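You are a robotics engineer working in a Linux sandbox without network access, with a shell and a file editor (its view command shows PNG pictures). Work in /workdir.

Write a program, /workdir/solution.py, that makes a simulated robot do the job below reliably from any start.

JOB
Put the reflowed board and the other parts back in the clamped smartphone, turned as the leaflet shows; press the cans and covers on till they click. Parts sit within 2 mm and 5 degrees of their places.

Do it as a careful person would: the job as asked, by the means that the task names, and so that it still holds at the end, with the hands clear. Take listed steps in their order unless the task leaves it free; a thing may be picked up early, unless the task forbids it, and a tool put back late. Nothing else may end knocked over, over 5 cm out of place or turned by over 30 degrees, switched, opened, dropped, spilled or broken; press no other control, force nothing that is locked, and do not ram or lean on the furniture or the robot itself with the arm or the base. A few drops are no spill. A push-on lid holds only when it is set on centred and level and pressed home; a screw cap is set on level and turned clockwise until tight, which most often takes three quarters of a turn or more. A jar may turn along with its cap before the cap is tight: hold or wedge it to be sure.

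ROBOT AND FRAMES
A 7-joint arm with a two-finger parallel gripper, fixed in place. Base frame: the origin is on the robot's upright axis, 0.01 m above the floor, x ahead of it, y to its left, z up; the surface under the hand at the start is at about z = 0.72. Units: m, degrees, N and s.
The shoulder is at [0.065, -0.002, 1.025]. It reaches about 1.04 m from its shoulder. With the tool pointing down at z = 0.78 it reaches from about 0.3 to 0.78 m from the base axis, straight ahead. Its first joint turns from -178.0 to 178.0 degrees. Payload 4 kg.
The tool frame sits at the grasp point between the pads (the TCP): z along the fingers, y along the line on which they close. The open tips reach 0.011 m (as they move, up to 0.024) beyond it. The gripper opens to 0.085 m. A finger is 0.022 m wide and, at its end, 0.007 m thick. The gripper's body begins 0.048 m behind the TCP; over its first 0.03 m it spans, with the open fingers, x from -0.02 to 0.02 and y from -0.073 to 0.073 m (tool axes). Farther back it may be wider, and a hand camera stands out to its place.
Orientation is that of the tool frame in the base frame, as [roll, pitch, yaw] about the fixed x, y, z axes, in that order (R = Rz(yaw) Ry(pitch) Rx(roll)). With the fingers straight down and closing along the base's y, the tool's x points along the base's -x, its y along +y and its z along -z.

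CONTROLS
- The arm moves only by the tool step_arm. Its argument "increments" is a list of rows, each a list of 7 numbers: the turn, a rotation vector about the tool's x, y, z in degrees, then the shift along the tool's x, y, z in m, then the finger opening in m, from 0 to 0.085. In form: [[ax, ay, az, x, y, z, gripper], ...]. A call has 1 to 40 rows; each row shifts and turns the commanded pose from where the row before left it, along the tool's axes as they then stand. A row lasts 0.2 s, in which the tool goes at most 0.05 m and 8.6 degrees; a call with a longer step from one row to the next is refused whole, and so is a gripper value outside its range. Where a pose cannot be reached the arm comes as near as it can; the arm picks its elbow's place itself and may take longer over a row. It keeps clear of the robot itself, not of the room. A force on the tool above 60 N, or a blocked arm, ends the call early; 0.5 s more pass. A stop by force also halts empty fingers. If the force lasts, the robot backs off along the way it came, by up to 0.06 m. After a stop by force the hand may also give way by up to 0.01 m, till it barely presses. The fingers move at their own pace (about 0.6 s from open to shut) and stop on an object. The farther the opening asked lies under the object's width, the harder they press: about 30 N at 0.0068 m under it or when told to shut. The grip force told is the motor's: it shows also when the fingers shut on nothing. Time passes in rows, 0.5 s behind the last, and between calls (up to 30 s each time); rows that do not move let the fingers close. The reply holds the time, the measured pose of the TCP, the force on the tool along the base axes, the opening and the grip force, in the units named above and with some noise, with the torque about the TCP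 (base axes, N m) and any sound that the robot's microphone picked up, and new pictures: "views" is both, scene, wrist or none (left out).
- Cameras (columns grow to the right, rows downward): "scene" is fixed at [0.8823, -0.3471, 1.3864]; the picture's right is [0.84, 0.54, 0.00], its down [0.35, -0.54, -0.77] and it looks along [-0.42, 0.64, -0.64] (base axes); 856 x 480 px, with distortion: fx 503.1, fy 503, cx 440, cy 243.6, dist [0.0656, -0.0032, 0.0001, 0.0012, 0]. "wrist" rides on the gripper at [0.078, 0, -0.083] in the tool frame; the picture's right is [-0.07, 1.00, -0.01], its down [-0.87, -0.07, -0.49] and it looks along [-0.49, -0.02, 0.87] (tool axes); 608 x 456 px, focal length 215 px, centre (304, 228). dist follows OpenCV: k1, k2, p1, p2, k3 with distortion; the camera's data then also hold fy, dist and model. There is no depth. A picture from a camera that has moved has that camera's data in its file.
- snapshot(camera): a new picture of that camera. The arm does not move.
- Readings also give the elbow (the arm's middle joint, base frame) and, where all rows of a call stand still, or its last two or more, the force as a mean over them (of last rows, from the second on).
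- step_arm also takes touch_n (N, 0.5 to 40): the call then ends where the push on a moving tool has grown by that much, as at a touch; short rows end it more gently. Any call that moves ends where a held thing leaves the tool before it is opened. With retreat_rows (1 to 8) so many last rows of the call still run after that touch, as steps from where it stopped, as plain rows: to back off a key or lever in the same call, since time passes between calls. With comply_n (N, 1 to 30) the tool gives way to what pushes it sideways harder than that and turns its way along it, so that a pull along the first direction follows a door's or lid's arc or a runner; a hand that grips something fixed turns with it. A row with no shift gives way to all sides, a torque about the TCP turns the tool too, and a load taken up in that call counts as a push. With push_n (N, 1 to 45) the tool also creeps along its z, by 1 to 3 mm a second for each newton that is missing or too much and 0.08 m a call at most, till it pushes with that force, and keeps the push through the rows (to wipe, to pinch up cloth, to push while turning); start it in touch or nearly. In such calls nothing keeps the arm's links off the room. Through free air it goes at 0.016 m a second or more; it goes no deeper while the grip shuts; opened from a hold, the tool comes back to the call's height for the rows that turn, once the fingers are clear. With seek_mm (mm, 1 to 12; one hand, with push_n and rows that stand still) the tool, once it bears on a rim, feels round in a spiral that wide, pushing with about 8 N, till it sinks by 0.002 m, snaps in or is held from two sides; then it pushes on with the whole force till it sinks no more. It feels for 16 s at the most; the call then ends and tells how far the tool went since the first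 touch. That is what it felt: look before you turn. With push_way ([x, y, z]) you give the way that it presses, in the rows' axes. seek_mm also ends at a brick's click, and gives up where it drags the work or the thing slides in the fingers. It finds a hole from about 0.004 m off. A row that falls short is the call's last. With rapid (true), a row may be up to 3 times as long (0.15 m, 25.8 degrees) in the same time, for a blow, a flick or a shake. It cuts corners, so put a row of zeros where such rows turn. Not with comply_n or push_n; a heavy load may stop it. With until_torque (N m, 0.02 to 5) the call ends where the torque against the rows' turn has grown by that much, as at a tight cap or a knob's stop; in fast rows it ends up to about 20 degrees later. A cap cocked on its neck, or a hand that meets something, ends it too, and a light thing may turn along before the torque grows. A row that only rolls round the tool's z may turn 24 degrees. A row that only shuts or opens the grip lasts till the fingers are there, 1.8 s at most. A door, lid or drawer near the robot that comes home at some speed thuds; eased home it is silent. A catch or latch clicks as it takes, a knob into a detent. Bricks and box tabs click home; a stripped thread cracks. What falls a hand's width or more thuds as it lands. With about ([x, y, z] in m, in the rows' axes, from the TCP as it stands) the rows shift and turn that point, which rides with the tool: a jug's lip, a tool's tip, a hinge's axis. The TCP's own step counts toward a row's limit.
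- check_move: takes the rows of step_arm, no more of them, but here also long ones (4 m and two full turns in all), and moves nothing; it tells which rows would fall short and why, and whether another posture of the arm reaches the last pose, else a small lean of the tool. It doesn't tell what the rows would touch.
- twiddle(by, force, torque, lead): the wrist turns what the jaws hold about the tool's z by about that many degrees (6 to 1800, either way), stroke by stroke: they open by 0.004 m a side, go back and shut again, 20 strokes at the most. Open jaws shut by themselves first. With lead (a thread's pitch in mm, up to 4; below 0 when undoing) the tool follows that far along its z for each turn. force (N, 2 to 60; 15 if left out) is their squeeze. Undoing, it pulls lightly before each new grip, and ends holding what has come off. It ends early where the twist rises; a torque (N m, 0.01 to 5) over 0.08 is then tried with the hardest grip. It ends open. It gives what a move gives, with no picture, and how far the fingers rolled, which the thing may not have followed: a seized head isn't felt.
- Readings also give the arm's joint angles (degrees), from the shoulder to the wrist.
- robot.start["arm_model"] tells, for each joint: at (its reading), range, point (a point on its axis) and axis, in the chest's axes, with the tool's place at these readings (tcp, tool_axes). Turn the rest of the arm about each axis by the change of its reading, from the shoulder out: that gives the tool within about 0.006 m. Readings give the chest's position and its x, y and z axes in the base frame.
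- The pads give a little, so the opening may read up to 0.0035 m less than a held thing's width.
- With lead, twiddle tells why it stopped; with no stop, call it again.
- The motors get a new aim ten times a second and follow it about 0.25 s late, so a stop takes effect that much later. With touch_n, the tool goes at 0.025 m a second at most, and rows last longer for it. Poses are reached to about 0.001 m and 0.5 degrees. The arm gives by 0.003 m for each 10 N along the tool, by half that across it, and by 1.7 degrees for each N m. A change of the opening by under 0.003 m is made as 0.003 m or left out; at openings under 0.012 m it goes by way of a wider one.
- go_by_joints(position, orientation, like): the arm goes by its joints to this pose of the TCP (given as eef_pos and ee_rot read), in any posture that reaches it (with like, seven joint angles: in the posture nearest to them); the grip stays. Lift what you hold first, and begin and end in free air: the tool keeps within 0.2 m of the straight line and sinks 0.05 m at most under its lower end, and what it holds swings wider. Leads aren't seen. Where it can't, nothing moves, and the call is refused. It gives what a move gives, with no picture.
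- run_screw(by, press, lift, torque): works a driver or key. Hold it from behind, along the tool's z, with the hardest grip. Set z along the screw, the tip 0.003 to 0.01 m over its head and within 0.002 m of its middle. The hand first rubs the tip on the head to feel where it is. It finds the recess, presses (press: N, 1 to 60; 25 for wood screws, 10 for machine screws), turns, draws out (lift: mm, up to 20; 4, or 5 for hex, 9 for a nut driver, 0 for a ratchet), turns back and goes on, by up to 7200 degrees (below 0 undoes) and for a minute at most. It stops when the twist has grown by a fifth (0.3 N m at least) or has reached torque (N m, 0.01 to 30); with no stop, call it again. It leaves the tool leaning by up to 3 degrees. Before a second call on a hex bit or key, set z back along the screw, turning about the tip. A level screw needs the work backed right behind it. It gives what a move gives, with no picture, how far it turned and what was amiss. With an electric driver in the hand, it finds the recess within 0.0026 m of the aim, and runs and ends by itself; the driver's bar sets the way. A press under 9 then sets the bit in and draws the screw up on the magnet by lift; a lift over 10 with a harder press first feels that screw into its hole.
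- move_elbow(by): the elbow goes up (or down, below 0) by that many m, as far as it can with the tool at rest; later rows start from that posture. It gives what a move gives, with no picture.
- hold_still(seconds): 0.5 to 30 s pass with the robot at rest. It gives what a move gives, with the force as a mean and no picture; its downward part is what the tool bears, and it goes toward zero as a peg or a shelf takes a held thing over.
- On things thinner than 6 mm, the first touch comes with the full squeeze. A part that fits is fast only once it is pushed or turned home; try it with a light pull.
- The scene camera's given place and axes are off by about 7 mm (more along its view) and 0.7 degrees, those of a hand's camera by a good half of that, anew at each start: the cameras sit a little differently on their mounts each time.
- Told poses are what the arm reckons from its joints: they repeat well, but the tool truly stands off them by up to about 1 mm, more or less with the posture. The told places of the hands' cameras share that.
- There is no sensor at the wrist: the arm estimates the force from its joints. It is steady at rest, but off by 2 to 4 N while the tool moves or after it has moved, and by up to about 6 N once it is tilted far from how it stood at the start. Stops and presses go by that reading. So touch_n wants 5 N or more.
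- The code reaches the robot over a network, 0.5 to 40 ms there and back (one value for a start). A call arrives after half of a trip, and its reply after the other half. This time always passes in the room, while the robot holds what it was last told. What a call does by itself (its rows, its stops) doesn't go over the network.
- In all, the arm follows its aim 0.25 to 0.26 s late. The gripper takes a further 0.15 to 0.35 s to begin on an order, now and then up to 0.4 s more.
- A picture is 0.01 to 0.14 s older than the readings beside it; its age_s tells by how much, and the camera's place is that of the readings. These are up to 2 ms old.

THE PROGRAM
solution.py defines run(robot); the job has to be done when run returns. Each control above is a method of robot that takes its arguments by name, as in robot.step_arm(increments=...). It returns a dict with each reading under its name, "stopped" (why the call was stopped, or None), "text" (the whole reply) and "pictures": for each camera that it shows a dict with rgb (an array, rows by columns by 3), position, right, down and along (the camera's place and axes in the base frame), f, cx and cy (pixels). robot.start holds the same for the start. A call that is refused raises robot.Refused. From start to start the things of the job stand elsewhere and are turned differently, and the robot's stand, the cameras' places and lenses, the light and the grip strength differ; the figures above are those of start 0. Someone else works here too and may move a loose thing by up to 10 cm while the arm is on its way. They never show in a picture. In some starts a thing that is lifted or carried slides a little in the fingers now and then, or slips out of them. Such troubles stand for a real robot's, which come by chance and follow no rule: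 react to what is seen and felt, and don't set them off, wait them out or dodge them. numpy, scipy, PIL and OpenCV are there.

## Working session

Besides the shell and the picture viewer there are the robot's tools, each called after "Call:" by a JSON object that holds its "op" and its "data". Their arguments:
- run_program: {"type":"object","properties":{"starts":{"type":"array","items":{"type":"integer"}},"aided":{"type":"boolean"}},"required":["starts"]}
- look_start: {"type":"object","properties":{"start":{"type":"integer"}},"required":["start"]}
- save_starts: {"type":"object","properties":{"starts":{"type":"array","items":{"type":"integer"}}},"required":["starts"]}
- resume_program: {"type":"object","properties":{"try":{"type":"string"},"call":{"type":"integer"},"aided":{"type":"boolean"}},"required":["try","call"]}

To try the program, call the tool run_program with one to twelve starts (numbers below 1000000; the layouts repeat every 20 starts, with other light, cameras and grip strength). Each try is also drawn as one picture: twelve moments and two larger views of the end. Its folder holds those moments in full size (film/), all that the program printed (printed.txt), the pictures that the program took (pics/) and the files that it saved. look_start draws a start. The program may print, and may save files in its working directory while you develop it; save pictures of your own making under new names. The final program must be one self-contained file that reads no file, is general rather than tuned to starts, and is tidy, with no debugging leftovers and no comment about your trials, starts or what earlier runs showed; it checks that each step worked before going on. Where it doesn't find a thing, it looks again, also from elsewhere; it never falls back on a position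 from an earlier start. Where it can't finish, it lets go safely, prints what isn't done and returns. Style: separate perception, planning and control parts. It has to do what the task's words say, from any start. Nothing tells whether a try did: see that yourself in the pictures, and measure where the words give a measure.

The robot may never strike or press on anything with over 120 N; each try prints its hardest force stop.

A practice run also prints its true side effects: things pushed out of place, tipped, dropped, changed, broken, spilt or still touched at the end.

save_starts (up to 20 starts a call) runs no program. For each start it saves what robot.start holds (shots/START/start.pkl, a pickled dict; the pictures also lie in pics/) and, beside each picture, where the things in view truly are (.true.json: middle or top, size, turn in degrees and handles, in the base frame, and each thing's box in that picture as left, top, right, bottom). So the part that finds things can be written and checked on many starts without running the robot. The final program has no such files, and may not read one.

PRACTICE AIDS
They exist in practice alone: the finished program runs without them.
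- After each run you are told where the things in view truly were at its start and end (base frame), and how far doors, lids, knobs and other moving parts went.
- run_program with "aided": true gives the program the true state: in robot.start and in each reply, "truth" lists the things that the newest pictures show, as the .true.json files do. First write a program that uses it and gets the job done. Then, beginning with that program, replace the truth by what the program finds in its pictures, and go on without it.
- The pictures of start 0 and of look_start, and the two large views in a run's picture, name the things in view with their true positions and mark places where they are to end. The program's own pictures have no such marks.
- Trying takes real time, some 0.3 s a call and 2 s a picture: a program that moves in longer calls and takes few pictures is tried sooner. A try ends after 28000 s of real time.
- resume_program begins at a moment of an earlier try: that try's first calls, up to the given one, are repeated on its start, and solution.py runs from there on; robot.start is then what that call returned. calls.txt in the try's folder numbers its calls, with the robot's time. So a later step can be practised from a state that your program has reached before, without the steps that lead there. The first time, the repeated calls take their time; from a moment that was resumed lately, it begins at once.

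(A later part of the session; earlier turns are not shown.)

```bash
cd /workdir && cat src/50_survey.py
```

```text
# =============================================================================================
# Planning: where to look
# =============================================================================================

WORK_AREA = (450.0, 0.0, 760.0), 650.0   # middle and half width of where the arm could reach a phone
FREE_SPACE = (-485, -900), (485, 225)    # in the phone's frame: over the bench and short of the leaflet
HAND_OUTLINE = (100, 25, -90), (100, -25, -90), (0, 75, -60), (0, -75, -60), (-50, 0, -150), (0, 0, -450)
TRAVEL_HEIGHT = 15.0                     # of the fingertips over the phone


def intrusion(phone, tool):
    """How far, and which way, the hand sticks out of the free space."""
    points = apply(inv(phone.pose) @ tool, HAND_OUTLINE)[:, :2]
    beyond = points - np.clip(points, *FREE_SPACE)
    return phone.pose[:3, :2] @ (beyond.max(0, initial=0) + beyond.min(0, initial=0))


def raised(phone, tool, gap=0.0, height=TRAVEL_HEIGHT):
    """The tool's pose moved up or down until the fingertips are that high over the phone."""
    return shift(z=phone.pose[2, 3] + height + tip_length(gap) - tool[2, 3]) @ tool


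def stand_under(part, body, mats):
    """A hull of the stand that a part hides. A stand is a little smaller than its part, and square with its mat."""
    mat = min(mats, key=lambda mat: norm(mat.foot - body.foot), default=body)
    return Body([box((0, 0), 0.8 * np.array(part.size[:2]) + 4, (MAT - STAND, part.hollow), "unknown")],
                levelled(body.pose) @ turn(z=wrap(yaw_of(mat.pose) - yaw_of(body.pose), 90)), body.scale)


class Lookout:
    """Takes the hand's camera round to find the phone and the parts."""

    def __init__(self, arm):
        self.arm = arm
        self.mount, self.gain = np.eye(4), None
        self.phone = None   # grows by the parts that are fitted
        self.places = {}    # the body of each loose part, where it was last seen
        self.first_views = []  # of the phone and the bench, before anything was touched
        self.mats = []
        self.stands = {}    # the stand on which each part was first seen
        self.handled = set()  # the parts that the fingers have been at

    def look(self):
        picture = self.arm.photograph("wrist")
        if self.gain is None:
            self.gain = white_balance(picture)
        keep(self)  #DBG
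        return View(picture, self.mount, [fingers(self.arm.tool, self.arm.gap)], self.gain)

    def look_from(self, tool):
        """Look from this pose, or from as near to it as the room and the arm's reach allow."""
        if self.phone:
            tool = pose(-intrusion(self.phone, tool)) @ tool
        self.arm.swing(self.arm.kinematics.leaned(tool))
        return self.look()

    def look_down(self, point, height, swivel=0.0, ahead=35.0):
        """Look from above with the fingertips that high over a point, and the point that far toward the camera."""
        heading = self.arm.kinematics.outward(point) + swivel
        return self.look_from(hand_down(point + Z * (height + tip_length(0)), heading) @ shift(x=-ahead))

    def look_near(self, point, height=10.0, ahead=35.0):
        """Look down on a place of the bench, with the fingers out of the way."""
        self.arm.grip(85)
        return self.look_down(np.append(point[:2], self.phone.pose[2, 3]), height, 0, ahead)

    def spot_phone(self, pattern):
        """Roughly where the phone is: by the fixed camera, or else by the hand's from several places."""
        picture = self.arm.robot.start["pictures"]["scene"]
        for azimuth in (0, 35, -35, 70, -70, None):
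            found = sight(View(picture, gain=white_balance(picture)), pattern, *WORK_AREA, (0.95, 1.05), 1)[0]
            if found.score > 0.17:
                return found.pose
            if azimuth is not None:
                self.look_down(rot(Z * azimuth) @ (550, 0, WORK_AREA[0][2]), 200)
                picture = self.arm.reply["pictures"]["wrist"]
        raise Trouble("the phone is nowhere to be seen")

    def measure_phone(self):
        """Find the phone's pose and size, and with them how the camera truly sits on the hand."""
        pattern = Pattern(chassis() + clamps(), 1)
        phone, views, bodies = Body(chassis(), self.spot_phone(pattern)), [], []
        for height, swivel, ahead in ((140, 0, 35), (90, 70, 75), (30, 140, 20), (20, 80, 0), (25, 0, 60), (20, -80, 80),
                                      (25, -140, 30), (100, -90, -10)):
            view = self.look_down(phone.pose[:3, 3], height, swivel, ahead)
            fits = []
            for scale in (phone.scale,) if len(views) > 2 else phone.scale * np.arange(0.88, 1.13, 0.04):
                T = sight(view, pattern, phone.pose[:3, 3], 45, [scale], 1)[0].pose
                fits.append(align([view], Body(phone.prisms, T, scale), (1.5, 1.5, 3, 0.5, 0.5, 1.5)))
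            fit = align([view], max(fits, key=lambda fit: fit.support).body, (2, 2, 4, 1, 1, 1), search=False)
            log('phone view', swivel, fit.support, fit.count, fit.body.scale)  #DBG
            if fit.support > 0.5:
                views.append(view)
                bodies.append(fit.body)
                phone, self.mount = calibrate(views, bodies)
        if len(views) < 5:
            raise Trouble("the phone could not be measured")

        spot = phone.to_base((8.5, 34, -POCKET_DEPTH))
        T = hand_down(spot + Z * tip_length(14), yaw_of(phone.pose) + 90)
        self.arm.grip(14)
        self.arm.swing(shift(z=40) @ T)
        self.arm.line(shift(z=15) @ T)
        if not self.arm.creep(shift(z=-15) @ T):
            raise Trouble("the phone could not be felt")
        error = Z * (self.arm.tool[2, 3] - T[2, 3])
        log('touch', error[2], self.arm.force, self.arm.gap)  #DBG
        self.arm.line(shift(z=40) @ T)
        self.mount = pose(error @ views[0].told[:3, :3]) @ self.mount
        self.phone, self.first_views = phone.moved(pose(error) @ phone.pose), views
        for view in views:
            view.pose = view.told @ self.mount
        PHONE[:] = [self.phone]; log('phone', self.phone.pose, self.phone.scale, 'mount', self.mount, 'gain', self.gain)  #DBG

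    def look_round(self):
        """Look over the bench on both sides of the phone."""
        stations = (-150, 50), (-280, 50), (-280, -120), (-150, -120), (180, -130), (330, -140), (340, 20), (180, 40)
        return [self.look_near(apply(self.phone.pose, (x, y, 0)), 65, 25) for x, y in stations]

    def survey(self):
        """Note where the mats and the parts seem to be."""
        views = self.look_round()
        self.first_views += views
        self.mats, self.places = find_mats(views, self.phone), identify(views, self.phone)
        self.stands = {part: stand_under(part, body, self.mats) for part, body in self.places.items() if part.kind != "back"}
        log('survey misses', [p.name for p in PARTS if p not in self.places])  #DBG

    def follow_mats(self, just_seen=None):
        """See whether a mat has been moved, and move along what was seen on it before."""
        mats = find_mats(self.look_round(), self.phone)
        for index, old in enumerate(self.mats):
            mat = min(mats, key=lambda mat: norm(mat.foot - old.foot), default=old)
            move = pose(mat.foot, rot(Z * wrap(yaw_of(mat.pose) - yaw_of(old.pose), 90))) @ pose(-old.foot)
            if 1.5 < np.linalg.norm(apply(move, old.points) - old.points, axis=1).max() < 200:
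                self.mats[index] = mat
                for bodies in self.places, self.stands:
                    bodies.update({part: body.moved(move @ body.pose) for part, body in bodies.items()
                                   if np.isfinite(overlap(body.foot[None], [old])) and body is not self.places.get(just_seen)})
            log('mat', mat.foot - old.foot)  #DBG

    def on_stand(self, part, body=None):
        """Whether the part lies on its own stand, which it overhangs."""
        body = body or self.places[part]
        return (tilt_of(body.pose) < 10 and abs(body.foot[2] - part.height_on(STAND, self.phone)) < 3
                and norm(body.foot - self.stands.get(part, body).foot) < 10)

    def free_stand(self, part):
        """The largest stand on which no other part lies."""
        return max((stand for other, stand in self.stands.items() if other is part or other not in self.places),
                   key=lambda stand: np.ptp(stand.prisms[0].outline, axis=0).min(), default=None)

    @property
    def ground(self):
        """The phone, its fixture, the bench and the mats."""
        bench = box((0, 0), (1000, 600), (BENCH - 20, BENCH), "unknown")
        return [self.phone, replace(self.phone, prisms=fixture()), replace(self.phone, prisms=[bench]), *self.mats]

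    def other_parts(self, part):
        return [body for other, body in self.places.items() if other is not part]

    def obstacles(self, part):
        """What is known to stand round a part."""
        stands = [stand for other, stand in self.stands.items() if other is not part or not self.on_stand(part)]
        return self.ground + stands + self.other_parts(part)

    def rested(self, part, body):
        """The body set level and onto its support, of which pictures tell little; or None if nothing is there to bear it."""
        supports = self.ground, *([other] for other in (*self.stands.values(), *self.other_parts(part)))
        outline = np.insert((body.points + unit(body.points - body.foot))[:, :2], 2, body.points[:, 2].min(), 1)
        propped = part.kind == "back" or overlap(outline, itertools.chain(*supports)) > 1
        if lean_of(body.pose) < (1.4 if body.upright else 2.2) * part.blur + 8 * (not propped):
            body = body.moved(levelled(body.pose))
        elif not propped:
            return None
        points = np.array([body.points[body.points[:, 2].argmin()], body.foot])
        gap = min(np.concatenate([from_above(support, points)[0] for support in supports]) - points[0, 2], key=abs)
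        if part.kind == "back" or self.on_stand(part, body):
            return body
        return body.moved(shift(z=gap) @ body.pose) if abs(gap) < 4 else None

    def recognise(self, part, guess):
        """Look closely at a guessed place; return the part's fit if it is there."""
        view = self.look_near(guess.foot, max(8, part.pattern.radius - 45), min(70, 90 - 0.7 * part.pattern.radius))
        fit = best_fit(part, sight(view, part.pattern, guess.foot, 15, [guess.scale], 2), guess.scale)
        log('recognise', part.name, fit and fit.info, fit and off_truth(part, fit.body))  #DBG
        return fit

    def credible(self, part, fit):
        """Whether a fit rests on something, and is not merely to what has been there all along."""
        body = fit.body
        if self.rested(part, body) is None:
            return False
        on_any_stand = abs(body.foot[2] - part.height_on(STAND, self.phone)) < 3
        at_home = norm((body.foot - self.stands.get(part, body).foot)[:2]) < part.pattern.radius
        if on_any_stand or at_home or norm(part.off_seat(body, self.phone)[:2, 3]) < 4:
            return True
        for view in sorted(self.first_views, key=lambda view: norm(view.eye - body.foot))[:3]:
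            earlier = align([view], body, (0.5, 0.5, 0.5, 0.3, 0.3, 1), search=False)
            log('   earlier', fit.quality, fit.support, earlier.support, earlier.count, resemblance(view, earlier.body)[0], off_truth(part, body))  #DBG
            if earlier.count > 20 and earlier.support > 0.65 * fit.support and resemblance(view, earlier.body)[0] > 0.25:
                return False
        return True

    def search(self, part, station, thorough):
        """Look at a place from two sides; return the part's fit if it seems to lie on anything near there."""
        height, scale, best = max(10, 1.5 * (part.pattern.radius - 25)), self.phone.scale, None
        views = [self.look_near(station, height, ahead) for ahead in (15, 70)]
        for patterns in (part.patterns, part.leanings) if thorough else [[part.pattern]]:
            sightings = scan(views[1], part, patterns, self.phone, (BENCH, MAT, STAND, 1), self.other_parts(part))
            for sighting in sightings:
                foot = Body(part.prisms[:1], sighting.pose, scale).foot
                buried = any(norm((foot - stand.foot)[:2]) < 4 and foot[2] < stand.foot[2] - 4 for stand in self.stands.values())
                sighting.score *= (not buried) / (1 + (norm((foot - station)[:2]) / (80 + height)) ** 2)
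            sightings.sort(key=lambda sighting: -sighting.score)
            borne = (sighting for sighting in sightings if self.rested(part, Body(part.prisms, sighting.pose, scale)))
            credible = functools.partial(self.credible, part)
            best = better(best, best_fit(part, itertools.islice(borne, 24), scale, views[:1], self.ground[:2], credible))
            if best and best.quality > 0.55:
                break
        log('search', best and best.info, best and off_truth(part, best.body))  #DBG
        return best

    def find(self, part, undisturbed):
        """Look for a part where it was last known to be, and then ever farther from there until a fit convinces."""
        origin = self.places.get(part, self.phone).foot
        best = undisturbed and part in self.places and self.recognise(part, self.places[part])
        grid = [apply(self.phone.pose, (x, y, 0)) for x in range(-385, 386, 110) for y in (-160, -50, 60)]
        for count, station in enumerate([origin] + sorted(grid, key=lambda point: norm(point - origin))):
            if best and best.quality > (0.3 if norm((best.body.foot - origin)[:2]) < 15 else 0.6 - 0.01 * count):
                break
            if count == 1:
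                self.follow_mats()
            fit = self.search(part, station, norm(station - origin) < 150)
            if fit and norm((fit.body.foot - station)[:2]) > 25:
                fit = self.search(part, fit.body.foot, True)
            best = better(best, fit)
        if not best:
            raise Hopeless("it is nowhere to be seen")
        body = best.body
        if abs(body.pose[2, 2]) < 0.5 and body.pose[:3, 2] @ self.places.get(part, body).pose[:3, 2] < -0.5:
            middle = body.to_base(Z * part.size[2] / 2)   # on its side it looks alike both ways, so it faces as it was laid
            body = body.moved(pose(middle) @ turn(z=180) @ pose(-middle) @ body.pose)
        self.places[part] = self.rested(part, body) or body
        return self.places[part]

    def measure(self, part, body, tool):
        """A loose part's pose from two looks, the second of them from this pose of the tool."""
        views = [self.look_from(pose(-60 * tool[:3, 0] * (1, 1, 0)) @ tool), self.look_from(tool)]
        tilt, yaw = 2.5 if part.kind == "back" or tilt_of(body.pose) > 5 else 0.3, part.blur / 2
        body = align(views[:1], body, (0.8, 0.8, 1, tilt, tilt, yaw)).body
        fit = align(views, body, (0.4, 0.4, 2, tilt, tilt, yaw / 2))
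        log('measure', fit.support, fit.count, off_truth(part, fit.body), 'level', (fit.body.pose[2, 3] - self.phone.pose[2, 3]) / body.scale + part.hollow)  #DBG
        error = fit.body.pose[2, 3] - part.height_on(STAND, self.phone)
        if abs(error) < 2.5 and tilt < 1:   # a stand is level, and its height is better known than seen
            T = levelled(shift(z=-0.8 * error) @ fit.body.pose)
            fit = align(views[:1], body.moved(T), (0.5, 0.5, 0, 0, 0, yaw / 2), search=False)
        if fit.support < 0.42:
            raise Trouble("it is no longer where it was")
        self.places[part] = fit.body
        if self.on_stand(part) and part not in self.handled and part.kind != "back":
            self.stands[part] = stand_under(part, fit.body, self.mats)
        self.handled.add(part)
        return fit.body

    def measure_held(self, part, held):
        """Look at the part in the fingers and the phone below; return the part's pose in the tool's frame."""
        view, tool = self.look(), self.arm.tool
        spread = np.abs(np.array([(0.3, 0.25, 2.0), (0.4, 0.6, 2.0 if part.kind == "tray" else 0.5)]) @ held[:3, :3]).ravel()
        fit = align([view], Body(part.prisms, tool @ held, self.phone.scale), spread, [self.phone])
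        log('held', fit.support, fit.count, (inv(tool) @ fit.body.pose)[:3, 3] - held[:3, 3], rotvec(inv(tool) @ fit.body.pose @ inv(held)))  #DBG
        self.refit_phone([view], fit.body)
        return inv(tool) @ fit.body.pose if fit.support > 0.5 else held

    def refit_phone(self, views, other):
        """The arm's own errors differ with its posture, so the phone is measured anew beside each part."""
        fit = align(views, self.phone, (0.3, 0.3, 0, 0, 0, 0.1), [other], search=False)
        log('  phone', fit.support, fit.count, inv(self.phone.pose) @ fit.body.pose)  #DBG
        if fit.support > 0.5 and fit.count > 100:
            self.phone = fit.body

    def inspect(self, part):
        """Look at a part that lies on its seat; return its pose relative to the seat."""
        T = raised(self.phone, hand_down(part.seat_in(self.phone)[:3, 3], bearing(self.arm.aim[:3, 0])))
        views = [self.look_from(T), self.look_from(T @ shift(x=-60))]
        body = self.places[part]
        self.refit_phone(views, body)
        angle = part.blur
        body = align(views[1:], body, (1.2, 1.2, 0.5, 0.3, 0.3, angle), [self.phone]).body
        fit = align(views, body, (0.3, 0.3, 1, angle / 2, angle / 2, angle / 3), [self.phone])
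        colour = max(resemblance(view, fit.body, [self.phone])[0] for view in views)
        distinct = fit.support * fit.count > 25   # black on black shows little
        offset = part.off_seat(fit.body if distinct else body, self.phone)
        log('inspect', fit.support, fit.count, colour, offset, 'true', true_seat(part))  #DBG
        if colour < 0.25 or fit.support < 0.55 and (colour < 0.5 or fit.count > 60):
            raise Trouble("it is not to be seen on its seat")
        if distinct and part.patterns[1:] and not any(shows_mark(view, fit.body) for view in views):
            raise Trouble("it has turned over")
        self.places[part] = body.moved(part.seat_in(self.phone) @ offset)
        return offset

    def note_fitted(self, part):
        """From now on the part belongs to the phone."""
        local = inv(self.phone.pose) @ self.places.pop(part).pose
        local = pose((*local[:2, 3] / self.phone.scale, part.seat[2]), rot(Z * yaw_of(local)))
        self.phone = replace(self.phone, prisms=self.phone.prisms + [prism.moved(local) for prism in part.prisms])
```

```bash
cd /workdir && cat src/70_job.py
```

```text
# =============================================================================================
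# Planning: the job
# =============================================================================================

ATTEMPTS = 20
SQUEEZE = 2.5        # how far under a part's width the fingers are told to close
SNAP_FORCE = 45.0    # as much as any catch takes
TRAY_FORCE = 15.0


def looks_seated(part, offset):
    """Whether a part's pose relative to its seat is as good as the pictures can tell."""
    return (norm(offset[:2, 3]) < 1.2 and offset[2, 3] < 3 and tilt_of(offset) < 2.5 + part.blur
            and abs(yaw_of(offset)) < max(3.5, part.blur * (part.kind == "pocket")))


def hides(cover, part):
    """Whether a can or cover lies over the part's seat."""
    apart = abs(np.subtract(cover.seat, part.seat)) - np.add(cover.size, part.size) / 2
    return cover.kind in ("can", "cover", "back") and apart[:2].max() < -2


class Job:
    def __init__(self, robot):
        self.arm = Arm(robot)
        self.lookout = Lookout(self.arm)
        self.failed = []     # what did not work: the kind of move, the place of the part and the tool's pose
        self.origin = None   # the tool's pose where it took the part that it holds
        self.clicks = 0      # those heard before the part in hand was begun

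    @property
    def phone(self):
        return self.lookout.phone

    def failures(self, move, body):
        """The tool's poses at which this kind of move has left the body where it lies."""
        return [T for kind, place, T in self.failed if kind == move and norm(place - body.foot) < 15]

    def rise(self, height=TRAVEL_HEIGHT):
        T = raised(self.phone, self.arm.aim, self.arm.opening, height) if self.phone else self.arm.aim
        if T[2, 3] > self.arm.aim[2, 3]:
            self.arm.line(T, pace=10)

    def close_on(self, grasp, probe):
        """Go down round a part, farther than planned by the probe unless the fingers touch, and grip and lift it.

        Return the part's pose in the tool's frame.
        """
        arm, T = self.arm, grasp.tool
        growth = (tip_length(grasp.opening) - tip_length(grasp.width)) * T[2, 2]
        arm.grip(grasp.opening)
        arm.line(shift(z=max(grasp.depth + 1, raised(self.phone, T, grasp.opening, STAND + 3)[2, 3] - T[2, 3])) @ T, pace=10)
        if arm.creep(shift(z=-(probe and probe + growth)) @ T, pace=2.5):
            arm.rest(growth)
            log('touched', arm.tool[2, 3] - T[2, 3], arm.force)  #DBG
        beneath = grasp.body.points[:, 2].min() - fingertips(arm.tool, grasp.width, margin=0)[:, 2].min()
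        if probe and beneath > 1.7:   # beyond an edge they would close on what the part lies on
            arm.rest(beneath - 0.5)
        if grasp.depth - (arm.tool[2, 3] - T[2, 3]) < -LEAST_DEPTH * T[2, 2] - probe / 2:
            raise Trouble("something is in the way of the fingers")
        held = inv(arm.tool) @ grasp.body.pose
        held[1, 3] = inv(grasp.hold)[1, 3]   # the fingers centre it
        arm.ease_shut(grasp.width - SQUEEZE)
        log('gripped', inv(T) @ arm.tool, arm.gap - grasp.width, arm.squeeze)  #DBG
        if not arm.holds(grasp.width):
            raise Trouble("the fingers did not get hold of it")
        self.origin, arm.lost_at = arm.aim, None
        arm.line(shift(z=6) @ arm.aim, pace=3)
        return held

    def take(self, part, grasp):
        """Pick a part up from above; return its pose in the tool's frame."""
        log('grasp', grasp.hold[:3, 3], round(bearing(grasp.hold[:3, 0])), 'lean', 180 - tilt_of(grasp.hold), 'depth', grasp.depth, 'cost', grasp.cost)  #DBG
        grasp.body = self.lookout.measure(part, grasp.body, raised(self.phone, grasp.tool, 85, TRAVEL_HEIGHT + 3))
        self.arm.swing(raised(self.phone, grasp.tool, grasp.opening, 10))
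        self.failed.append(("grasp", grasp.body.foot, grasp.tool))
        held = self.close_on(grasp, 0 if self.lookout.on_stand(part) else 2.5)
        self.failed.pop()
        self.rise(TRAVEL_HEIGHT + np.ptp(corners(part, grasp.body)[:, 2]))
        return held

    def check_hold(self, part, grasp):
        if not self.arm.holds(grasp.width):
            spot = apply(self.arm.tool if self.arm.lost_at is None else self.arm.lost_at, inv(grasp.hold)[:3, 3])
            self.lookout.places[part], self.origin = grasp.body.moved(pose(spot)), None
            raise Trouble("it slipped out of the fingers")

    def carry(self, part, grasp, held, target):
        """Bring the held part over a pose; return its pose in the tool's frame as it is seen there."""
        self.check_hold(part, grasp)
        fault(self, part, grasp, target)  #DBG
        self.arm.swing(raised(self.phone, target @ grasp.hold, grasp.width))
        self.check_hold(part, grasp)
        return self.lookout.measure_held(part, held)

    def let_go(self, release=RELEASE):
        """Open just enough to release, and wider once the fingers are clear."""
        arm, width = self.arm, self.arm.gap
        arm.grip(width + release)
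        log('opened', self.arm.gap - width, self.arm.squeeze, self.arm.force)  #DBG
        if arm.gap < width + 1.5:
            arm.grip(width + 2 * release)
        self.origin = None
        arm.line(pose(arm.tool[:3, 3] + 6 * Z, arm.aim[:3, :3]), pace=3)
        self.withdraw()

    def withdraw(self):
        """Bring the hand up, upright and open."""
        arm = self.arm
        if tilt_of(arm.aim) < 160:
            self.rise(SLANT_HEIGHT)
            arm.slant(arm.kinematics.leaned(hand_down(arm.tool[:3, 3], bearing(arm.aim[:3, 1]) + 90)))
        self.rise()
        arm.grip(85)

    def put_down(self, T, release=RELEASE):
        """Let the held part go at this pose of the tool, or where it touches something before."""
        arm = self.arm
        arm.swing(shift(z=arm.aim[2, 3] - T[2, 3]) @ T)
        if arm.aim[2, 3] > T[2, 3] + 15:
            arm.line(shift(z=10) @ T, pace=10)
        if arm.creep(T, pace=2.5):
            log('touched', arm.tool[2, 3] - T[2, 3], arm.force)  #DBG
            arm.rest()
        log('release', inv(self.phone.pose)[:3, :3] @ (arm.tool - T)[:3, 3], arm.squeeze)  #DBG
        self.let_go(release)

    def set_on_seat(self, part, grasp, held):
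        """Lower the part as far as the fingers can go, and let it settle on its seat."""
        held = self.carry(part, grasp, held, part.seat_in(self.phone))
        seat = part.seat_in(self.phone)
        T = seat @ grasp.hold
        T = pose(seat[:3, 3] - (T @ held)[:3, 3]) @ T
        T = misplace(self, part, T)  #DBG
        self.put_down(shift(z=release_height(part, T, grasp.width, self.phone)) @ T)
        self.lookout.places[part] = grasp.body.moved(seat)

    def rescue(self, part, body):
        """Bring a part that lies flat or upset to a stand: a thin one to its own, so that it overhangs."""
        arm, obstacles, failed = self.arm, self.lookout.obstacles(part), self.failures("pinch", body)
        stand = self.lookout.stands.get(part) if body.upright and part.thin else self.lookout.free_stand(part)
        choices = pinches(part, body, stand, self.phone, obstacles, arm.kinematics) if stand and len(failed) < 2 else []
        others = [other for other in obstacles if other is not stand]

        def suits(grasp):
            """Whether the hand has room at the stand, and the part then lies better than it does now."""
            end = body.moved(grasp.goal @ inv(grasp.hold))
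            return (norm(end.foot - body.foot) + norm(rotvec(end.pose @ inv(body.pose))) > 25
                    and overlap(hand_hull(grasp.goal, grasp.width, 2 * RELEASE), others) < 0
                    and (not body.upright or any(grasps(part, end, True, self.phone, others, arm.kinematics))))

        grasp = choose(choices, self.phone, arm.kinematics, failed, SLANT_HEIGHT, suits)
        if grasp is None:
            return False
        log('pinch', 180 - tilt_of(grasp.tool), arm.kinematics.twist(grasp.tool), 'to', 180 - tilt_of(grasp.goal), arm.kinematics.twist(grasp.goal), 'tilt', tilt_of(body.pose), tilt_of(grasp.goal @ inv(grasp.hold)), 'depth', grasp.depth)  #DBG
        self.failed.append(("pinch", body.foot, grasp.tool))
        self.rise(SLANT_HEIGHT)
        arm.travel(raised(self.phone, grasp.tool, height=SLANT_HEIGHT))
        held = self.close_on(grasp, 3.0)
        self.rise(SLANT_HEIGHT)
        arm.travel(raised(self.phone, grasp.goal, height=SLANT_HEIGHT))
        self.check_hold(part, grasp)
        end = grasp.goal @ inv(grasp.hold)
        self.put_down(pose((end - grasp.goal @ held)[:3, 3]) @ grasp.goal, 2 * RELEASE)
        self.lookout.places[part] = body.moved(end)
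        self.failed.pop()
        return True

    def touch(self, part, body):
        """Lay the shut fingers lightly on a part; return how much higher than expected they find it."""
        arm = self.arm
        T = pressing_pose(body, self.phone, self.lookout.obstacles(part), arm.kinematics, bearing(arm.aim[:3, 0]))
        arm.swing(raised(self.phone, T))
        arm.grip(0)
        arm.line(shift(z=4.5) @ T, pace=5)
        arm.creep(shift(z=-6) @ T)
        return arm.tool[2, 3] - T[2, 3]

    def drag(self, part, goal, stir=0.0):
        """Slide a part under the fingertips to a pose, and there round a circle as wide as the stir."""
        arm, body = self.arm, self.lookout.places[part]
        self.touch(part, body)
        start = pose(arm.tool[:3, 3] - 1.5 * Z, arm.aim[:3, :3])
        turned = pose(np.append(goal[:2, 3], 0), rot(Z * (yaw_of(goal) - yaw_of(body.pose))))
        end = turned @ shift(*-body.foot[:2]) @ start
        log('drag', 0.0, inv(start) @ end)  #DBG
        arm.line(end, pace=3)
        for angle in range(0, 361, 60) if stir else ():
            arm.line(pose(rot(Z * angle) @ X * stir) @ end)
        self.lookout.places[part] = body.moved(goal)
        self.withdraw()

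    def bring_out(self, part, body):
        """Slide a part that the fingers cannot get round toward the robot, or where it has more room."""
        arm, failed = self.arm, self.failures("slide", body)
        ways = (nudges if part.kind == "back" else slides)(part, body, self.phone, self.lookout.obstacles(part), arm.kinematics)
        _, goal, T = min(ways, key=lambda way: way[0] + 5 * sum(norm(way[1] - other) < SLIDE / 2 for other in failed))
        self.failed.append(("slide", body.foot, goal))
        if T is None:
            return self.drag(part, goal)
        arm.swing(raised(self.phone, T))
        arm.grip(0)
        touched = arm.creep(shift(z=-3) @ T, pace=2.5)
        arm.rest(0.7 if touched else 4)   # so as not to drag along what the part lies on
        arm.creep(goal @ inv(body.pose) @ arm.aim, pace=3)
        log('shove', arm.tool[2, 3] - T[2, 3], norm((arm.tool - T)[:2, 3]), inv(self.phone.pose)[:3, :3] @ (goal - body.pose)[:3, 3])  #DBG
        self.lookout.places[part] = body.moved(goal)
        self.withdraw()

    def settle(self, part):
        """See and feel whether a part lies on its seat, and nudge it until it does."""
        for _ in range(4):
            offset = self.lookout.inspect(part)
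            seat = self.lookout.places[part].moved(self.lookout.places[part].pose @ inv(offset))
            if looks_seated(part, offset):
                if part.kind != "pocket":
                    return
                height = self.touch(part, seat)
                log('felt', height)  #DBG
                self.withdraw()
                if abs(height) < 0.8:
                    return
            self.drag(part, seat.pose, stir=1.5 * (part.kind == "pocket"))
        raise Trouble("it does not settle on its seat")

    def press(self, part):
        """Press a can or cover on until it clicks: in the middle, and if need be toward each side."""
        for x, y in (0, 0), (0, -0.25), (0, 0.25), (0.25, 0), (-0.25, 0):
            spot = part.seat_in(self.phone) @ shift(x * part.size[0], y * part.size[1])
            log('feel', x, y,  #DBG
            self.touch(part, self.lookout.places[part].moved(spot))
            )  #DBG
            self.arm.push(-Z, SNAP_FORCE)
            log('press', self.arm.clicks > self.clicks, self.arm.tool[2, 3] - tip_length(0) - spot[2, 3] - part.size[2] * self.phone.scale, self.arm.force)  #DBG
            self.withdraw()
            if self.arm.clicks > self.clicks:
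                return
        raise Trouble("it did not click on")

    def slide_in(self, part, grasp, held):
        """Feed the tray into its slot as far as the fingers allow, and push it home with their side."""
        arm, scale = self.arm, self.phone.scale
        mouth = scale * part.size[0]
        held = self.carry(part, grasp, held, self.phone.pose @ shift(-10, -18))   # it shows best against the black battery
        seat = part.seat_in(self.phone)
        home = levelled(seat @ inv(held))
        home = pose(apply(seat, -X * mouth / 2) - apply(home @ held, -X * mouth / 2)) @ home

        def out(x, y=0.0, z=0.0):
            return pose(seat[:3, :3] @ (x, y, z)) @ home

        arm.swing(raised(self.phone, out(mouth + 3), grasp.width))
        for y, z in (0, 0.4), (0, -0.7), (0, 1.5), (1, 0.4), (-1, 0.4), (0, 2.6), (0, -1.8):
            arm.line(out(mouth + 3, y, z), pace=5)
            if not arm.creep(out(mouth - 4, y, z)):
                arm.creep(out(6, y, z), pace=2.5, give=4)
            log('feed', y, z, inv(seat) @ arm.tool @ held, arm.force @ seat[:3, :3])  #DBG
            self.check_hold(part, grasp)
            if (inv(seat) @ arm.tool @ held)[0, 3] < 0.6 * mouth:
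                break
        else:
            arm.line(out(mouth + 3), pace=5)
            raise Trouble("it does not go into its slot")
        arm.grip(grasp.width + 2 * RELEASE)
        self.origin, self.lookout.places[part] = None, grasp.body.moved(seat)
        arm.line(pose(9 * seat[:3, 0]) @ arm.aim, pace=5)
        arm.grip(0)
        arm.push(-seat[:3, 0], TRAY_FORCE)
        proud = (inv(seat) @ arm.tool)[0, 3] - FINGER_WIDTH / 2 - scale * (CAP_X + 0.9)
        log('pushed', proud, arm.force @ seat[:3, :3])  #DBG
        arm.line(pose(arm.tool[:3, 3] + 6 * seat[:3, 0], arm.aim[:3, :3]), pace=5)
        self.withdraw()
        if not -1.9 < proud < 0.7:
            raise Trouble("it is not flush in its slot")

    def attempt(self, part, first):
        """Take a part one step from wherever it lies toward being fitted; return whether it now is."""
        arm, lookout = self.arm, self.lookout
        log('=====', part.name, time.process_time())  #DBG
        body = lookout.find(part, first)
        offset = part.off_seat(body, self.phone)
        if norm(offset[:3, 3]) > 5 or norm(rotvec(offset)) > 20 or part.kind == "tray":
            choices = grasps(part, body, lookout.on_stand(part), self.phone, lookout.obstacles(part), arm.kinematics)
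            failed = self.failures("grasp", body)
            patience = 5 if part.kind == "back" else 2 + lookout.on_stand(part)
            grasp = choose(choices, self.phone, arm.kinematics, failed) if len(failed) < patience else None
            if grasp is None:
                lookout.follow_mats(part)
                if part.kind == "back" or not self.rescue(part, body):
                    self.bring_out(part, body)
                return False
            held = self.take(part, grasp)
            if part.kind == "tray":
                self.slide_in(part, grasp, held)
                return True
            self.set_on_seat(part, grasp, held)
        self.settle(part)
        if part.kind != "pocket":
            self.press(part)
            lookout.inspect(part)  #DBG
        return True

    def recover(self):
        """Put back what is still in the fingers, and get the hand clear."""
        if self.origin is not None and self.arm.squeeze > 4:
            self.rise(TRAVEL_HEIGHT if tilt_of(self.origin) > 160 else SLANT_HEIGHT)
            self.put_down(self.origin)
        elif self.arm.opening < 85:
            self.let_go()
        else:
            self.withdraw()

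    def install(self, part):
        """Fit a part; return None, or why that did not work."""
        reason, self.failed, self.clicks = "the fingers cannot get at it", [], self.arm.clicks
        for count in range(ATTEMPTS):
            try:
                if self.attempt(part, count == 0):
                    return self.lookout.note_fitted(part)
            except Trouble as trouble:
                reason = str(trouble)
                log('TROUBLE', trouble)  #DBG
                self.recover()
                if isinstance(trouble, Hopeless):
                    break
        return reason

    def run(self):
        undone = dict.fromkeys(PARTS, "the work ended early")
        try:
            self.lookout.measure_phone()
            self.lookout.survey()
            for index, part in enumerate(PARTS):
                missing = [other.name for other in PARTS[:index] if undone[other] and hides(part, other)]
                undone[part] = f"the {missing[0]} is missing under it" if missing else self.install(part)
        except Trouble as trouble:
            print(f"Stopped, because {trouble}.")
        for part, reason in undone.items():
            if reason:
                print(f"Not done: the {part.name} is not fitted, because {reason}.")
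        with contextlib.suppress(Trouble):
            self.recover()
            self.rise(TRAVEL_HEIGHT + 60)


def run(robot):
    Job(robot).run()
```

```bash
cd /workdir && cat src/00_head.py src/40_arm.py src/28_identify.py
```

```text
"""Reassemble the clamped smartphone.

Lengths are millimetres and angles degrees; poses are 4 x 4 matrices in the base frame.
The file has four parts: shapes, perception, control and planning.
"""
import collections  #DBG
import contextlib
import functools
import itertools
from dataclasses import dataclass, replace

import cv2
import numpy as np
from scipy.optimize import least_squares
from scipy.spatial.transform import Rotation


# =============================================================================================
# Geometry helpers
# =============================================================================================

X, Y, Z = np.eye(3)


def rot(vector):
    return cv2.Rodrigues(np.radians(np.asarray(vector, float)))[0]


def rotvec(matrix):
    return np.degrees(Rotation.from_matrix(matrix[:3, :3]).as_rotvec())


def pose(position=(0, 0, 0), rotation=np.eye(3)):
    T = np.eye(4)
    T[:3, :3], T[:3, 3] = rotation, position
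    return T


def shift(x=0.0, y=0.0, z=0.0):
    return pose((x, y, z))


def turn(x=0.0, y=0.0, z=0.0):
    return pose(rotation=rot((x, y, z)))


def inv(T):
    return pose(-T[:3, :3].T @ T[:3, 3], T[:3, :3].T)


def apply(T, points):
    return np.asarray(points, float) @ T[:3, :3].T + T[:3, 3]


def unit(vectors):
    return vectors / (np.linalg.norm(vectors, axis=-1, keepdims=True) + 1e-12)


def norm(vector):
    return float(np.linalg.norm(vector))


def wrap(angle, period=360.0):
    return (angle + period / 2) % period - period / 2


def bearing(vector):
    return float(np.degrees(np.arctan2(vector[1], vector[0])))


def yaw_of(T):
    return bearing((T[0, 0] + T[1, 1], T[1, 0] - T[0, 1]))


def tilt_of(T):
    return float(np.degrees(np.arccos(np.clip(T[2, 2], -1, 1))))


def levelled(T):
    """The nearest pose that has one of its axes exactly upright."""
    axis = np.argmax(abs(T[2, :3]))
    lean = np.cross(np.sign(T[2, axis]) * T[:3, axis], Z)
    return pose(T[:3, 3], rot(unit(lean) * np.degrees(np.arcsin(norm(lean)))) @ T[:3, :3])


def lean_of(T):
    return norm(rotvec(levelled(T) @ inv(T)))


def between(A, B, share):
    """The pose that share of the way from A to B."""
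    return pose(A[:3, 3] + share * (B[:3, 3] - A[:3, 3]), A[:3, :3] @ rot(share * rotvec(inv(A) @ B)))


def hand_down(position, heading):
    """Tool pose with the fingers down and its x axis, the camera's side, toward the heading."""
    return pose(position, rot(Z * heading) @ np.diag([1.0, -1.0, -1.0]))


# =============================================================================================
# Control: the arm
# =============================================================================================

class Trouble(Exception):
    """A step did not work out."""


class Hopeless(Trouble):
    """A step did not work out, and another try would do no better."""


class Kinematics:
    """The arm's joints, for the posture with the elbow straight up."""

    def __init__(self, start):
        model = start["arm_model"]
        chest = pose(1000 * np.array(start["chest position"]), np.array(start["chest axes"]).T)
        self.zero = np.array(model["at"])
        self.low, self.high = np.array(model["range"]).T
        self.points = apply(chest, 1000 * np.array(model["point"]))
        self.axes = unit(np.array(model["axis"]) @ chest[:3, :3].T)
        tool_axes = Rotation.from_matrix(np.array(model["tool_axes"]).T).as_matrix()
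        self.tool = chest @ pose(1000 * np.array(model["tcp"]), tool_axes)
        self.shoulder = np.append(self.points[0, :2], self.points[1, 2])
        self.upper_arm = norm(self.points[3] - self.points[1])
        self.forearm = norm(self.points[5] - self.points[3])
        self.hand = norm(self.tool[:3, 3] - self.points[5])

    def forward(self, joints):
        """The tool's pose and its Jacobian."""
        T, points, axes = np.eye(4), [], []
        for point, axis, angle in zip(self.points, self.axes, joints - self.zero):
            points.append(apply(T, point))
            axes.append(T[:3, :3] @ axis)
            R = rot(axis * angle)
            T = T @ pose(point - R @ point, R)
        T = T @ self.tool
        return T, np.vstack([np.radians(np.cross(axes, T[:3, 3] - np.array(points))).T, np.array(axes).T])

    def outward(self, position):
        return bearing(position[:2] - self.shoulder[:2])

    def twist(self, T):
        """How far the camera's side of the hand is turned from outward."""
        return wrap(bearing(T[:3, 1]) + 90 - self.outward(T[:3, 3]))

    def slack(self, T):
        """How much farther the wrist could still go from the shoulder."""
        return self.upper_arm + self.forearm - norm(apply(T, -self.hand * Z) - self.shoulder)

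    def strain(self, T):
        """How awkward a pose is: with the hand twisted far, or the wrist drawn close to the body."""
        return (self.twist(T) / 200) ** 2 + max(0.0, 400 - norm((apply(T, -self.hand * Z) - self.shoulder)[:2])) / 50

    def solve(self, T):
        """Joint angles for a tool pose, or None if it is out of reach. The elbow tips aside only if it has to."""
        if self.slack(T) < 3:
            return None
        wrist = apply(T, -self.hand * Z) - self.shoulder
        a, b, c = self.upper_arm, self.forearm, norm(wrist)
        bend = np.degrees(np.arccos(np.clip((c * c - a * a - b * b) / (2 * a * b), -1, 1)))
        lift = np.degrees(np.arccos(wrist[2] / c) - np.arccos(np.clip((a * a + c * c - b * b) / (2 * a * c), -1, 1)))
        out, twist = bearing(wrist), self.twist(T)
        local = rot(-Y * (lift + bend)) @ rot(-Z * out) @ T[:3, 2]
        joints = np.array([out, lift, 0, bend, -bearing(local), np.degrees(np.arccos(np.clip(local[2], -1, 1))), twist])
        free = [0, 1, 3, 4, 5, 6]
        for joints[2] in (0, 25, -25, 45, -45):
            for _ in range(20):
                reached, jacobian = self.forward(joints)
                error = np.append(T[:3, 3] - reached[:3, 3], rotvec(T @ inv(reached)))
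                if norm(error) < 0.01:
                    break
                step = np.linalg.lstsq(jacobian[:, free], error, rcond=None)[0]
                joints[free] = wrap(joints[free] + step * min(1.0, 20 / np.abs(step).max()))
            mirrored = wrap(joints * (1, 1, 1, 1, 1, -1, 1) + (0, 0, 0, 0, 180, 0, 180))   # the wrist bent the other way
            for choice in sorted((joints, mirrored), key=lambda angles: norm(angles[4:] - (0, 60, twist))):
                if norm(error) < 0.01 and np.all((choice > self.low + 4) & (choice < self.high - 4)):
                    if max(abs(choice[4]), abs(choice[6] - twist)) < 125:
                        return choice
        return None

    def reaches(self, *poses):
        """Whether the arm gets to all the poses with neither its elbow nor its wrist quite straight."""
        return all(self.slack(T) > 5 and (joints := self.solve(T)) is not None and abs(joints[5]) > 12 for T in poses)

    def leaned(self, T, slack=5.0):
        """The pose, leaned outward as far as it takes to reach it."""
        axis = rot(Z * self.outward(T[:3, 3])) @ -Y
        for angle in range(40):
            leaned = pose(T[:3, 3], rot(angle * axis) @ T[:3, :3])
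            if self.slack(leaned) > slack:
                break
        return leaned


class Arm:
    """Moves the tool and keeps track of the pose that it is commanded to."""

    def __init__(self, robot):
        self.robot = robot
        self.kinematics = Kinematics(robot.start)
        self.clicks = 0       # how many catches were heard to take, less those heard to come open
        self.lost_at = None   # the tool's pose when a thing last left the fingers
        self._read(robot.start)
        self.opening = min(85.0, self.gap)
        self.aim = self.tool

    def _read(self, reply):
        self.reply = reply
        self.tool = pose(1000 * np.array(reply["eef_pos"]),
                         Rotation.from_euler("xyz", reply["ee_rot"], degrees=True).as_matrix())
        self.joints = np.array(reply["joint angles"])
        self.force = np.array(reply["force"])
        self.gap = 1000 * reply["finger_gap"]
        self.squeeze = reply["grasp_force"]
        self.stopped = reply["stopped"]
        heard = " ".join(line for line in reply["text"].splitlines() if line.startswith("heard"))
        self.clicks += ("snap" in heard or "click" in heard) - ("pop" in heard)
        hook(self)  #DBG

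    def _call(self, control, **arguments):
        """One call of the robot. Only a stop because a thing has left the fingers is no trouble."""
        try:
            self._read(control(**arguments))
        except self.robot.Refused as refusal:
            self.aim = self.tool
            raise Trouble(f"the robot refused a move ({refusal})") from refusal
        if self.stopped:
            self.aim = self.tool
            if "left the tool" not in self.reply["text"]:
                raise Trouble(f"the arm was stopped ({self.stopped})")
            self.lost_at = self.tool

    def _follow(self, waypoints, **options):
        """One call through the waypoints, in the robot's own resolution so that the aim stays known."""
        rows = []
        for waypoint in waypoints:
            step = inv(self.aim) @ waypoint
            angles, offset = np.round(rotvec(step), 2), np.round(step[:3, 3], 1)
            self.aim = self.aim @ pose(offset, rot(angles))
            rows.append([float(v) for v in (*angles, *(offset / 1000), round(self.opening, 1) / 1000)])
        self._call(self.robot.step_arm, increments=rows, **options)

    def line(self, target, pace=20.0):
        """Move straight; pace is the length of a row."""
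        for _ in range(3):
            step = inv(self.aim) @ target
            count = int(np.clip(np.ceil(max(norm(step[:3, 3]) / pace, norm(rotvec(step)) / 5) - 0.1), 1, 40))
            self._follow([between(self.aim, target, (i + 1) / count) for i in range(count)])
            if not self.stopped:
                return

    def swing(self, target, splits=2):
        """Move by the joints through free air, in legs short enough for the tool to keep its height."""
        joints = self.kinematics.solve(target)
        if joints is None:
            raise Trouble("a pose is out of reach")
        middle = self.kinematics.forward((self.joints + joints) / 2)[0]
        sag = (self.tool[2, 3] + target[2, 3]) / 2 - middle[2, 3]
        if splits and 4 < sag < 150 and self.kinematics.solve(shift(z=sag) @ middle) is not None:
            self.swing(shift(z=sag) @ middle, splits - 1)
            return self.swing(target, splits - 1)
        for _ in range(3):
            self._call(self.robot.go_by_joints, position=(target[:3, 3] / 1000).tolist(), like=joints.tolist(),
                       orientation=Rotation.from_matrix(target[:3, :3]).as_euler("xyz", degrees=True).tolist())
            if not self.stopped and norm(target[:3, 3] - self.tool[:3, 3]) < 2:
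                self.aim = target
                return
        self.aim = self.tool
        raise Trouble("the arm did not get to a pose")

    def slant(self, target):
        """Change the hand's slant on the spot: by the joints, or else in a straight move."""
        try:
            self.swing(target)
        except Trouble:
            self.line(target)
            self.swing(target)

    def travel(self, target):
        """Go to a pose, from and to any slant. The hand is upright on the way, so that what it holds swings little."""
        here, there = (self.kinematics.leaned(hand_down(T[:3, 3], bearing(T[:3, 1]) + 90)) for T in (self.aim, target))
        if tilt_of(self.aim) < 160:
            self.slant(here)
        if tilt_of(target) < 160:
            self.swing(there)
            self.slant(target)
        else:
            self.swing(target)

    def grip(self, opening):
        before, self.opening = self.opening, float(np.clip(opening, 0, 85))
        if self.opening != before:
            self.line(self.aim)

    def ease_shut(self, opening):
        """Close in the smallest steps that the fingers make, so that they jolt nothing."""
        for gap in np.arange(opening, self.opening - 3, 3.1 if opening > 12 else 3.7)[::-1]:
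            self.grip(gap)
        if self.squeeze < 4:   # they may still be on their way
            self._follow([self.aim] * 5)

    def holds(self, width):
        return -1.8 < self.gap - width < 2.5 and self.squeeze > 4

    def rest(self, lift=0.0):
        """Stay where the tool is, or just above, without pressing on anything."""
        self.line(pose(self.tool[:3, 3] + lift * Z, self.aim[:3, :3]))

    def lag(self, way):
        """How far the tool is held back from its aim."""
        return float((self.aim[:3, 3] - self.tool[:3, 3]) @ way)

    def creep(self, target, pace=1.5, give=1.7):
        """Go to the target in short steps; stop early, and return True, if something holds the tool back by the give."""
        origin, way = self.aim, target[:3, 3] - self.aim[:3, 3]
        count = max(1, round(norm(way) / pace))
        for i in range(count):
            self.line(between(origin, target, (i + 1) / count))
            if self.lag(unit(way)) > give:
                return True
        return False

    def push(self, way, force, reach=45.0, pace=2.5):
        """Push ever harder until something clicks, the force is reached or the robot stops."""
        clicks, idle = self.clicks, self.force
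        with contextlib.suppress(Trouble):
            for _ in range(int(reach / pace)):
                self.line(pose(pace * way) @ self.aim)
                if self.clicks > clicks or (idle - self.force) @ way > force or norm(self.force) > 49:
                    break

    def photograph(self, camera):
        """Wait until the arm is at rest and take a picture."""
        self._follow([self.aim], views=camera)
        return self.reply["pictures"][camera]


# =============================================================================================
# Perception: telling the parts apart
# =============================================================================================

def resemblance(view, body, others=()):
    """How well the colours in a view suit the body's paints, from 0 to 1, and how much better than the others or a mat."""
    outline = view.project(body.points)
    step = (np.ptp(outline, axis=0).max() + 6) / 60
    pixels = outline.min(0) - 3 + step * np.dstack(np.meshgrid(range(60), range(60)))
    seen = view.sample(pixels)

    def compare(bodies):
        _, paints, owner = (a.reshape(60, 60) for a in cast(bodies, view.eye, view.rays(pixels.reshape(-1, 2))))
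        expected = np.where(paints[..., None] <= HIDDEN, seen, COLOURS[paints])
        return paints * view.shows(pixels), owner, likeness(tones(seen), cv2.GaussianBlur(expected, (0, 0), 1.3 / step))

    paints, owner, match = compare([body, *others, *view.blockers])
    behind, _, match_behind = compare([*others, *view.blockers])
    mat = COLOURS[PAINT["teal"]] * seen.mean(2, keepdims=True) / COLOURS[PAINT["teal"]].mean()
    rival = np.maximum(match_behind * (behind > HIDDEN), likeness(tones(seen), mat) ** 2 * (paints != BLACK))
    rows = [(0.01, 0.0, 0.0)]
    for paint in set(paints[owner == 0]) - {UNKNOWN, PAINT["lens"]}:
        inner = cv2.erode(((paints == paint) & (owner == 0)).astype(np.uint8), np.ones((3, 3))) > 0
        if inner.any():
            rows.append((inner.sum() ** 0.5, match[inner].mean(), rival[inner].mean()))
    weights, scores, rivals = np.array(rows).T
    return np.exp(np.average(np.log(scores + 0.01), weights=weights)), np.average(scores - rivals, weights=weights)


def shows_mark(view, body):
    """Whether a view shows the body's last detail, such as a lens or a vent hole, against what lies round it."""
    mark = body.prisms[-1]
    middle = np.append(mark.outline.mean(0), mark.high)
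    spokes = np.insert((mark.outline + np.roll(mark.outline, 1, 0)) / 2, 2, mark.high, 1) - middle
    pixels = view.project(body.to_base([middle + 0.3 * spokes, middle + spokes + unit(spokes)]))
    paints = body.cast(view.eye, view.rays(pixels[1]))[1]
    around = (paints != UNKNOWN) & (paints != mark.paint)
    if not around.any():
        return False
    inside, outside = view.sample(pixels)
    expected = norm(COLOURS[mark.paint] - COLOURS[paints[around]].mean(0)) * min(1, np.ptp(spokes) / 4)
    return norm(inside.mean(0) - outside[around].mean(0)) > 0.42 * expected


def corners(part, body, margin=0.0):
    """The corners of the part's foot."""
    return body.to_base(np.insert(box((0, 0), np.add(part.size[:2], 2 * margin), (0, 0), "unknown").outline, 2, 0, 1))


def right_way_round(view, tray):
    """The tray turned so that its cap, a thin blue line in a picture, is at the bluer end."""
    cap = np.dstack(np.meshgrid((CAP_X, CAP_X + 0.5), np.linspace(-8, 8, 12), CAP_TOP - 0.5))
    return max((tray, tray.moved(tray.pose @ turn(z=180))),
               key=lambda body: view.sample(view.project(body.to_base(cap))).mean((0, 1)) @ (0.5, -1.5, 1))


def judge(part, body, score, views, others):
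    """Fit a part to the views, and rate how well its edges and colours suit them."""
    spread = np.array((0.8, 0.8, 0.7, 1, 1, 1 + 45 / part.pattern.radius)) * ((1, 1, 2, 4, 4, 1) if views[1:] else 1)
    fit = align(views, body, (2, 2, 3, 3, 3, 2) if part.kind == "back" else spread, others)
    for _ in range(2 * len(views[1:])):   # a large part that leans may lie far from where it was sighted
        if 0.2 < fit.support < 0.8 and part.pattern.radius > 12 and lean_of(fit.body.pose) > 8:
            fit = max(fit, align(views, fit.body, spread, others), key=lambda fit: fit.support)
    if part.kind == "tray" and fit.body.upright:
        fit.body = right_way_round(views[0], fit.body)
    areas = [cv2.contourArea(cv2.convexHull(view.project(fit.body.points).astype(np.float32))) for view in views]
    colour, novelty = resemblance(views[-1] if areas[-1] > 1.3 * areas[0] else views[0], fit.body, others)
    if fit.support > 0.45 and colour > 0.25 and novelty > 0.15:
        fit.quality = fit.support * fit.count / (fit.count + 10) * (colour * score) ** 0.3
    if views[1:] and fit.body.upright:
        fit.quality *= 1.2 if not part.patterns[1:] or all(shows_mark(view, fit.body) for view in views) else 0.7
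    fit.info = np.array((score, fit.support, fit.count, colour, novelty, fit.quality))  #DBG
    return fit


def better(*fits):
    return max(filter(None, fits), key=lambda fit: fit.quality, default=None)


def best_fit(part, sightings, scale, more_views=(), others=(), credible=bool):
    """The best fit to any of the sightings, or None if none is plausible."""
    fits = []
    for sighting in sorted((s for s in sightings if s.score > 0.1), key=lambda s: -s.score)[:10 + 14 * len(more_views)]:
        views = [sighting.view, *more_views]
        fits.append(judge(part, Body(part.prisms, sighting.pose, scale), sighting.score, views, others))
        flipped = Body(part.prisms, fits[-1].body.pose @ shift(z=scale * part.size[2]) @ turn(x=180), scale)
        if flipped.upright and shows_mark(sighting.view, flipped):   # some parts look much the same from below
            fits[-1].quality *= 0.8
            fits.append(judge(part, flipped, sighting.score, views, others))
    TRIED.extend((fit.quality, fit) for fit in fits)  #DBG
    for fit in sorted(fits, key=lambda fit: -fit.quality):
        if fit.quality < 0.25 or credible(fit):
            break
        fit.quality *= 0.6
    return better(*(fit for fit in fits if fit.quality > 0.25))


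def scan(view, part, patterns, phone, levels, taken):
    """Sightings of a part under the camera, on any of the levels and clear of the taken bodies."""
    sightings = []
    for pattern, level in itertools.product(patterns, levels):
        centre = np.append(apply(view.pose, 70 * Z)[:2], part.height_on(level, phone))
        hidden = [replace(phone, prisms=[prism]) for prism in phone.prisms[:level < 0]]
        sightings += sight(view, pattern, centre, 0.7 * (view.eye[2] - centre[2]), [phone.scale], 4, [*taken, *hidden])
    places = [apply(inv(phone.pose), sighting.pose[:3, 3])[:2] for sighting in sightings]
    return [sighting for sighting, place in zip(sightings, places) if np.all(place == np.clip(place, *BENCH_TOP))]


def find_mats(views, phone, step=2.0):
    """The bodies of the teal mats."""
    grid = np.dstack(np.meshgrid(*(np.arange(*ends, step) for ends in zip(*BENCH_TOP)), MAT))
    votes = np.zeros(grid.shape[:2])
    for view in views:
        pixels = view.project(phone.to_base(grid)).astype(np.float32)
        colours, steepness = view.sample(pixels), unit(view.eye - phone.to_base(grid))[..., 2]
        teal = colours[..., 0] + 5 < 0.62 * colours[..., 1:].min(2)
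        votes += (teal - 0.6) * cv2.remap(view.clear, pixels / 4, None, cv2.INTER_NEAREST) * steepness ** 4
    patches = cv2.findContours(cv2.medianBlur((votes > 0).astype(np.uint8), 5), cv2.RETR_EXTERNAL, cv2.CHAIN_APPROX_SIMPLE)[0]
    rectangles = [cv2.minAreaRect(patch) for patch in patches if cv2.contourArea(patch) * step ** 2 > 5000]
    return [Body([box((0, 0), step * np.add(size, 0.5), (BENCH, MAT), "unknown")],
                 phone.pose @ shift(*phone.scale * (BENCH_TOP[0] + step * np.array(middle))) @ turn(z=angle), phone.scale)
            for middle, size, angle in rectangles]


def identify(views, phone):
    """The bodies of the parts that the views show on their stands.

    Larger parts come first, so that their details are not taken for smaller ones.
    """
    found, taken = {}, [replace(phone, prisms=fixture())]
    for part in sorted(PARTS, key=lambda part: -part.size[0] * part.size[1]):
        level = (MAT + BENCH) / 2 if part.kind == "back" else STAND
        fit = best_fit(part, [s for view in views for s in scan(view, part, [part.pattern], phone, [level], taken)], phone.scale)
        if fit:
            found[part] = fit.body
            fit.body.info = fit.info  #DBG
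            taken.append(fit.body)
    return found
```

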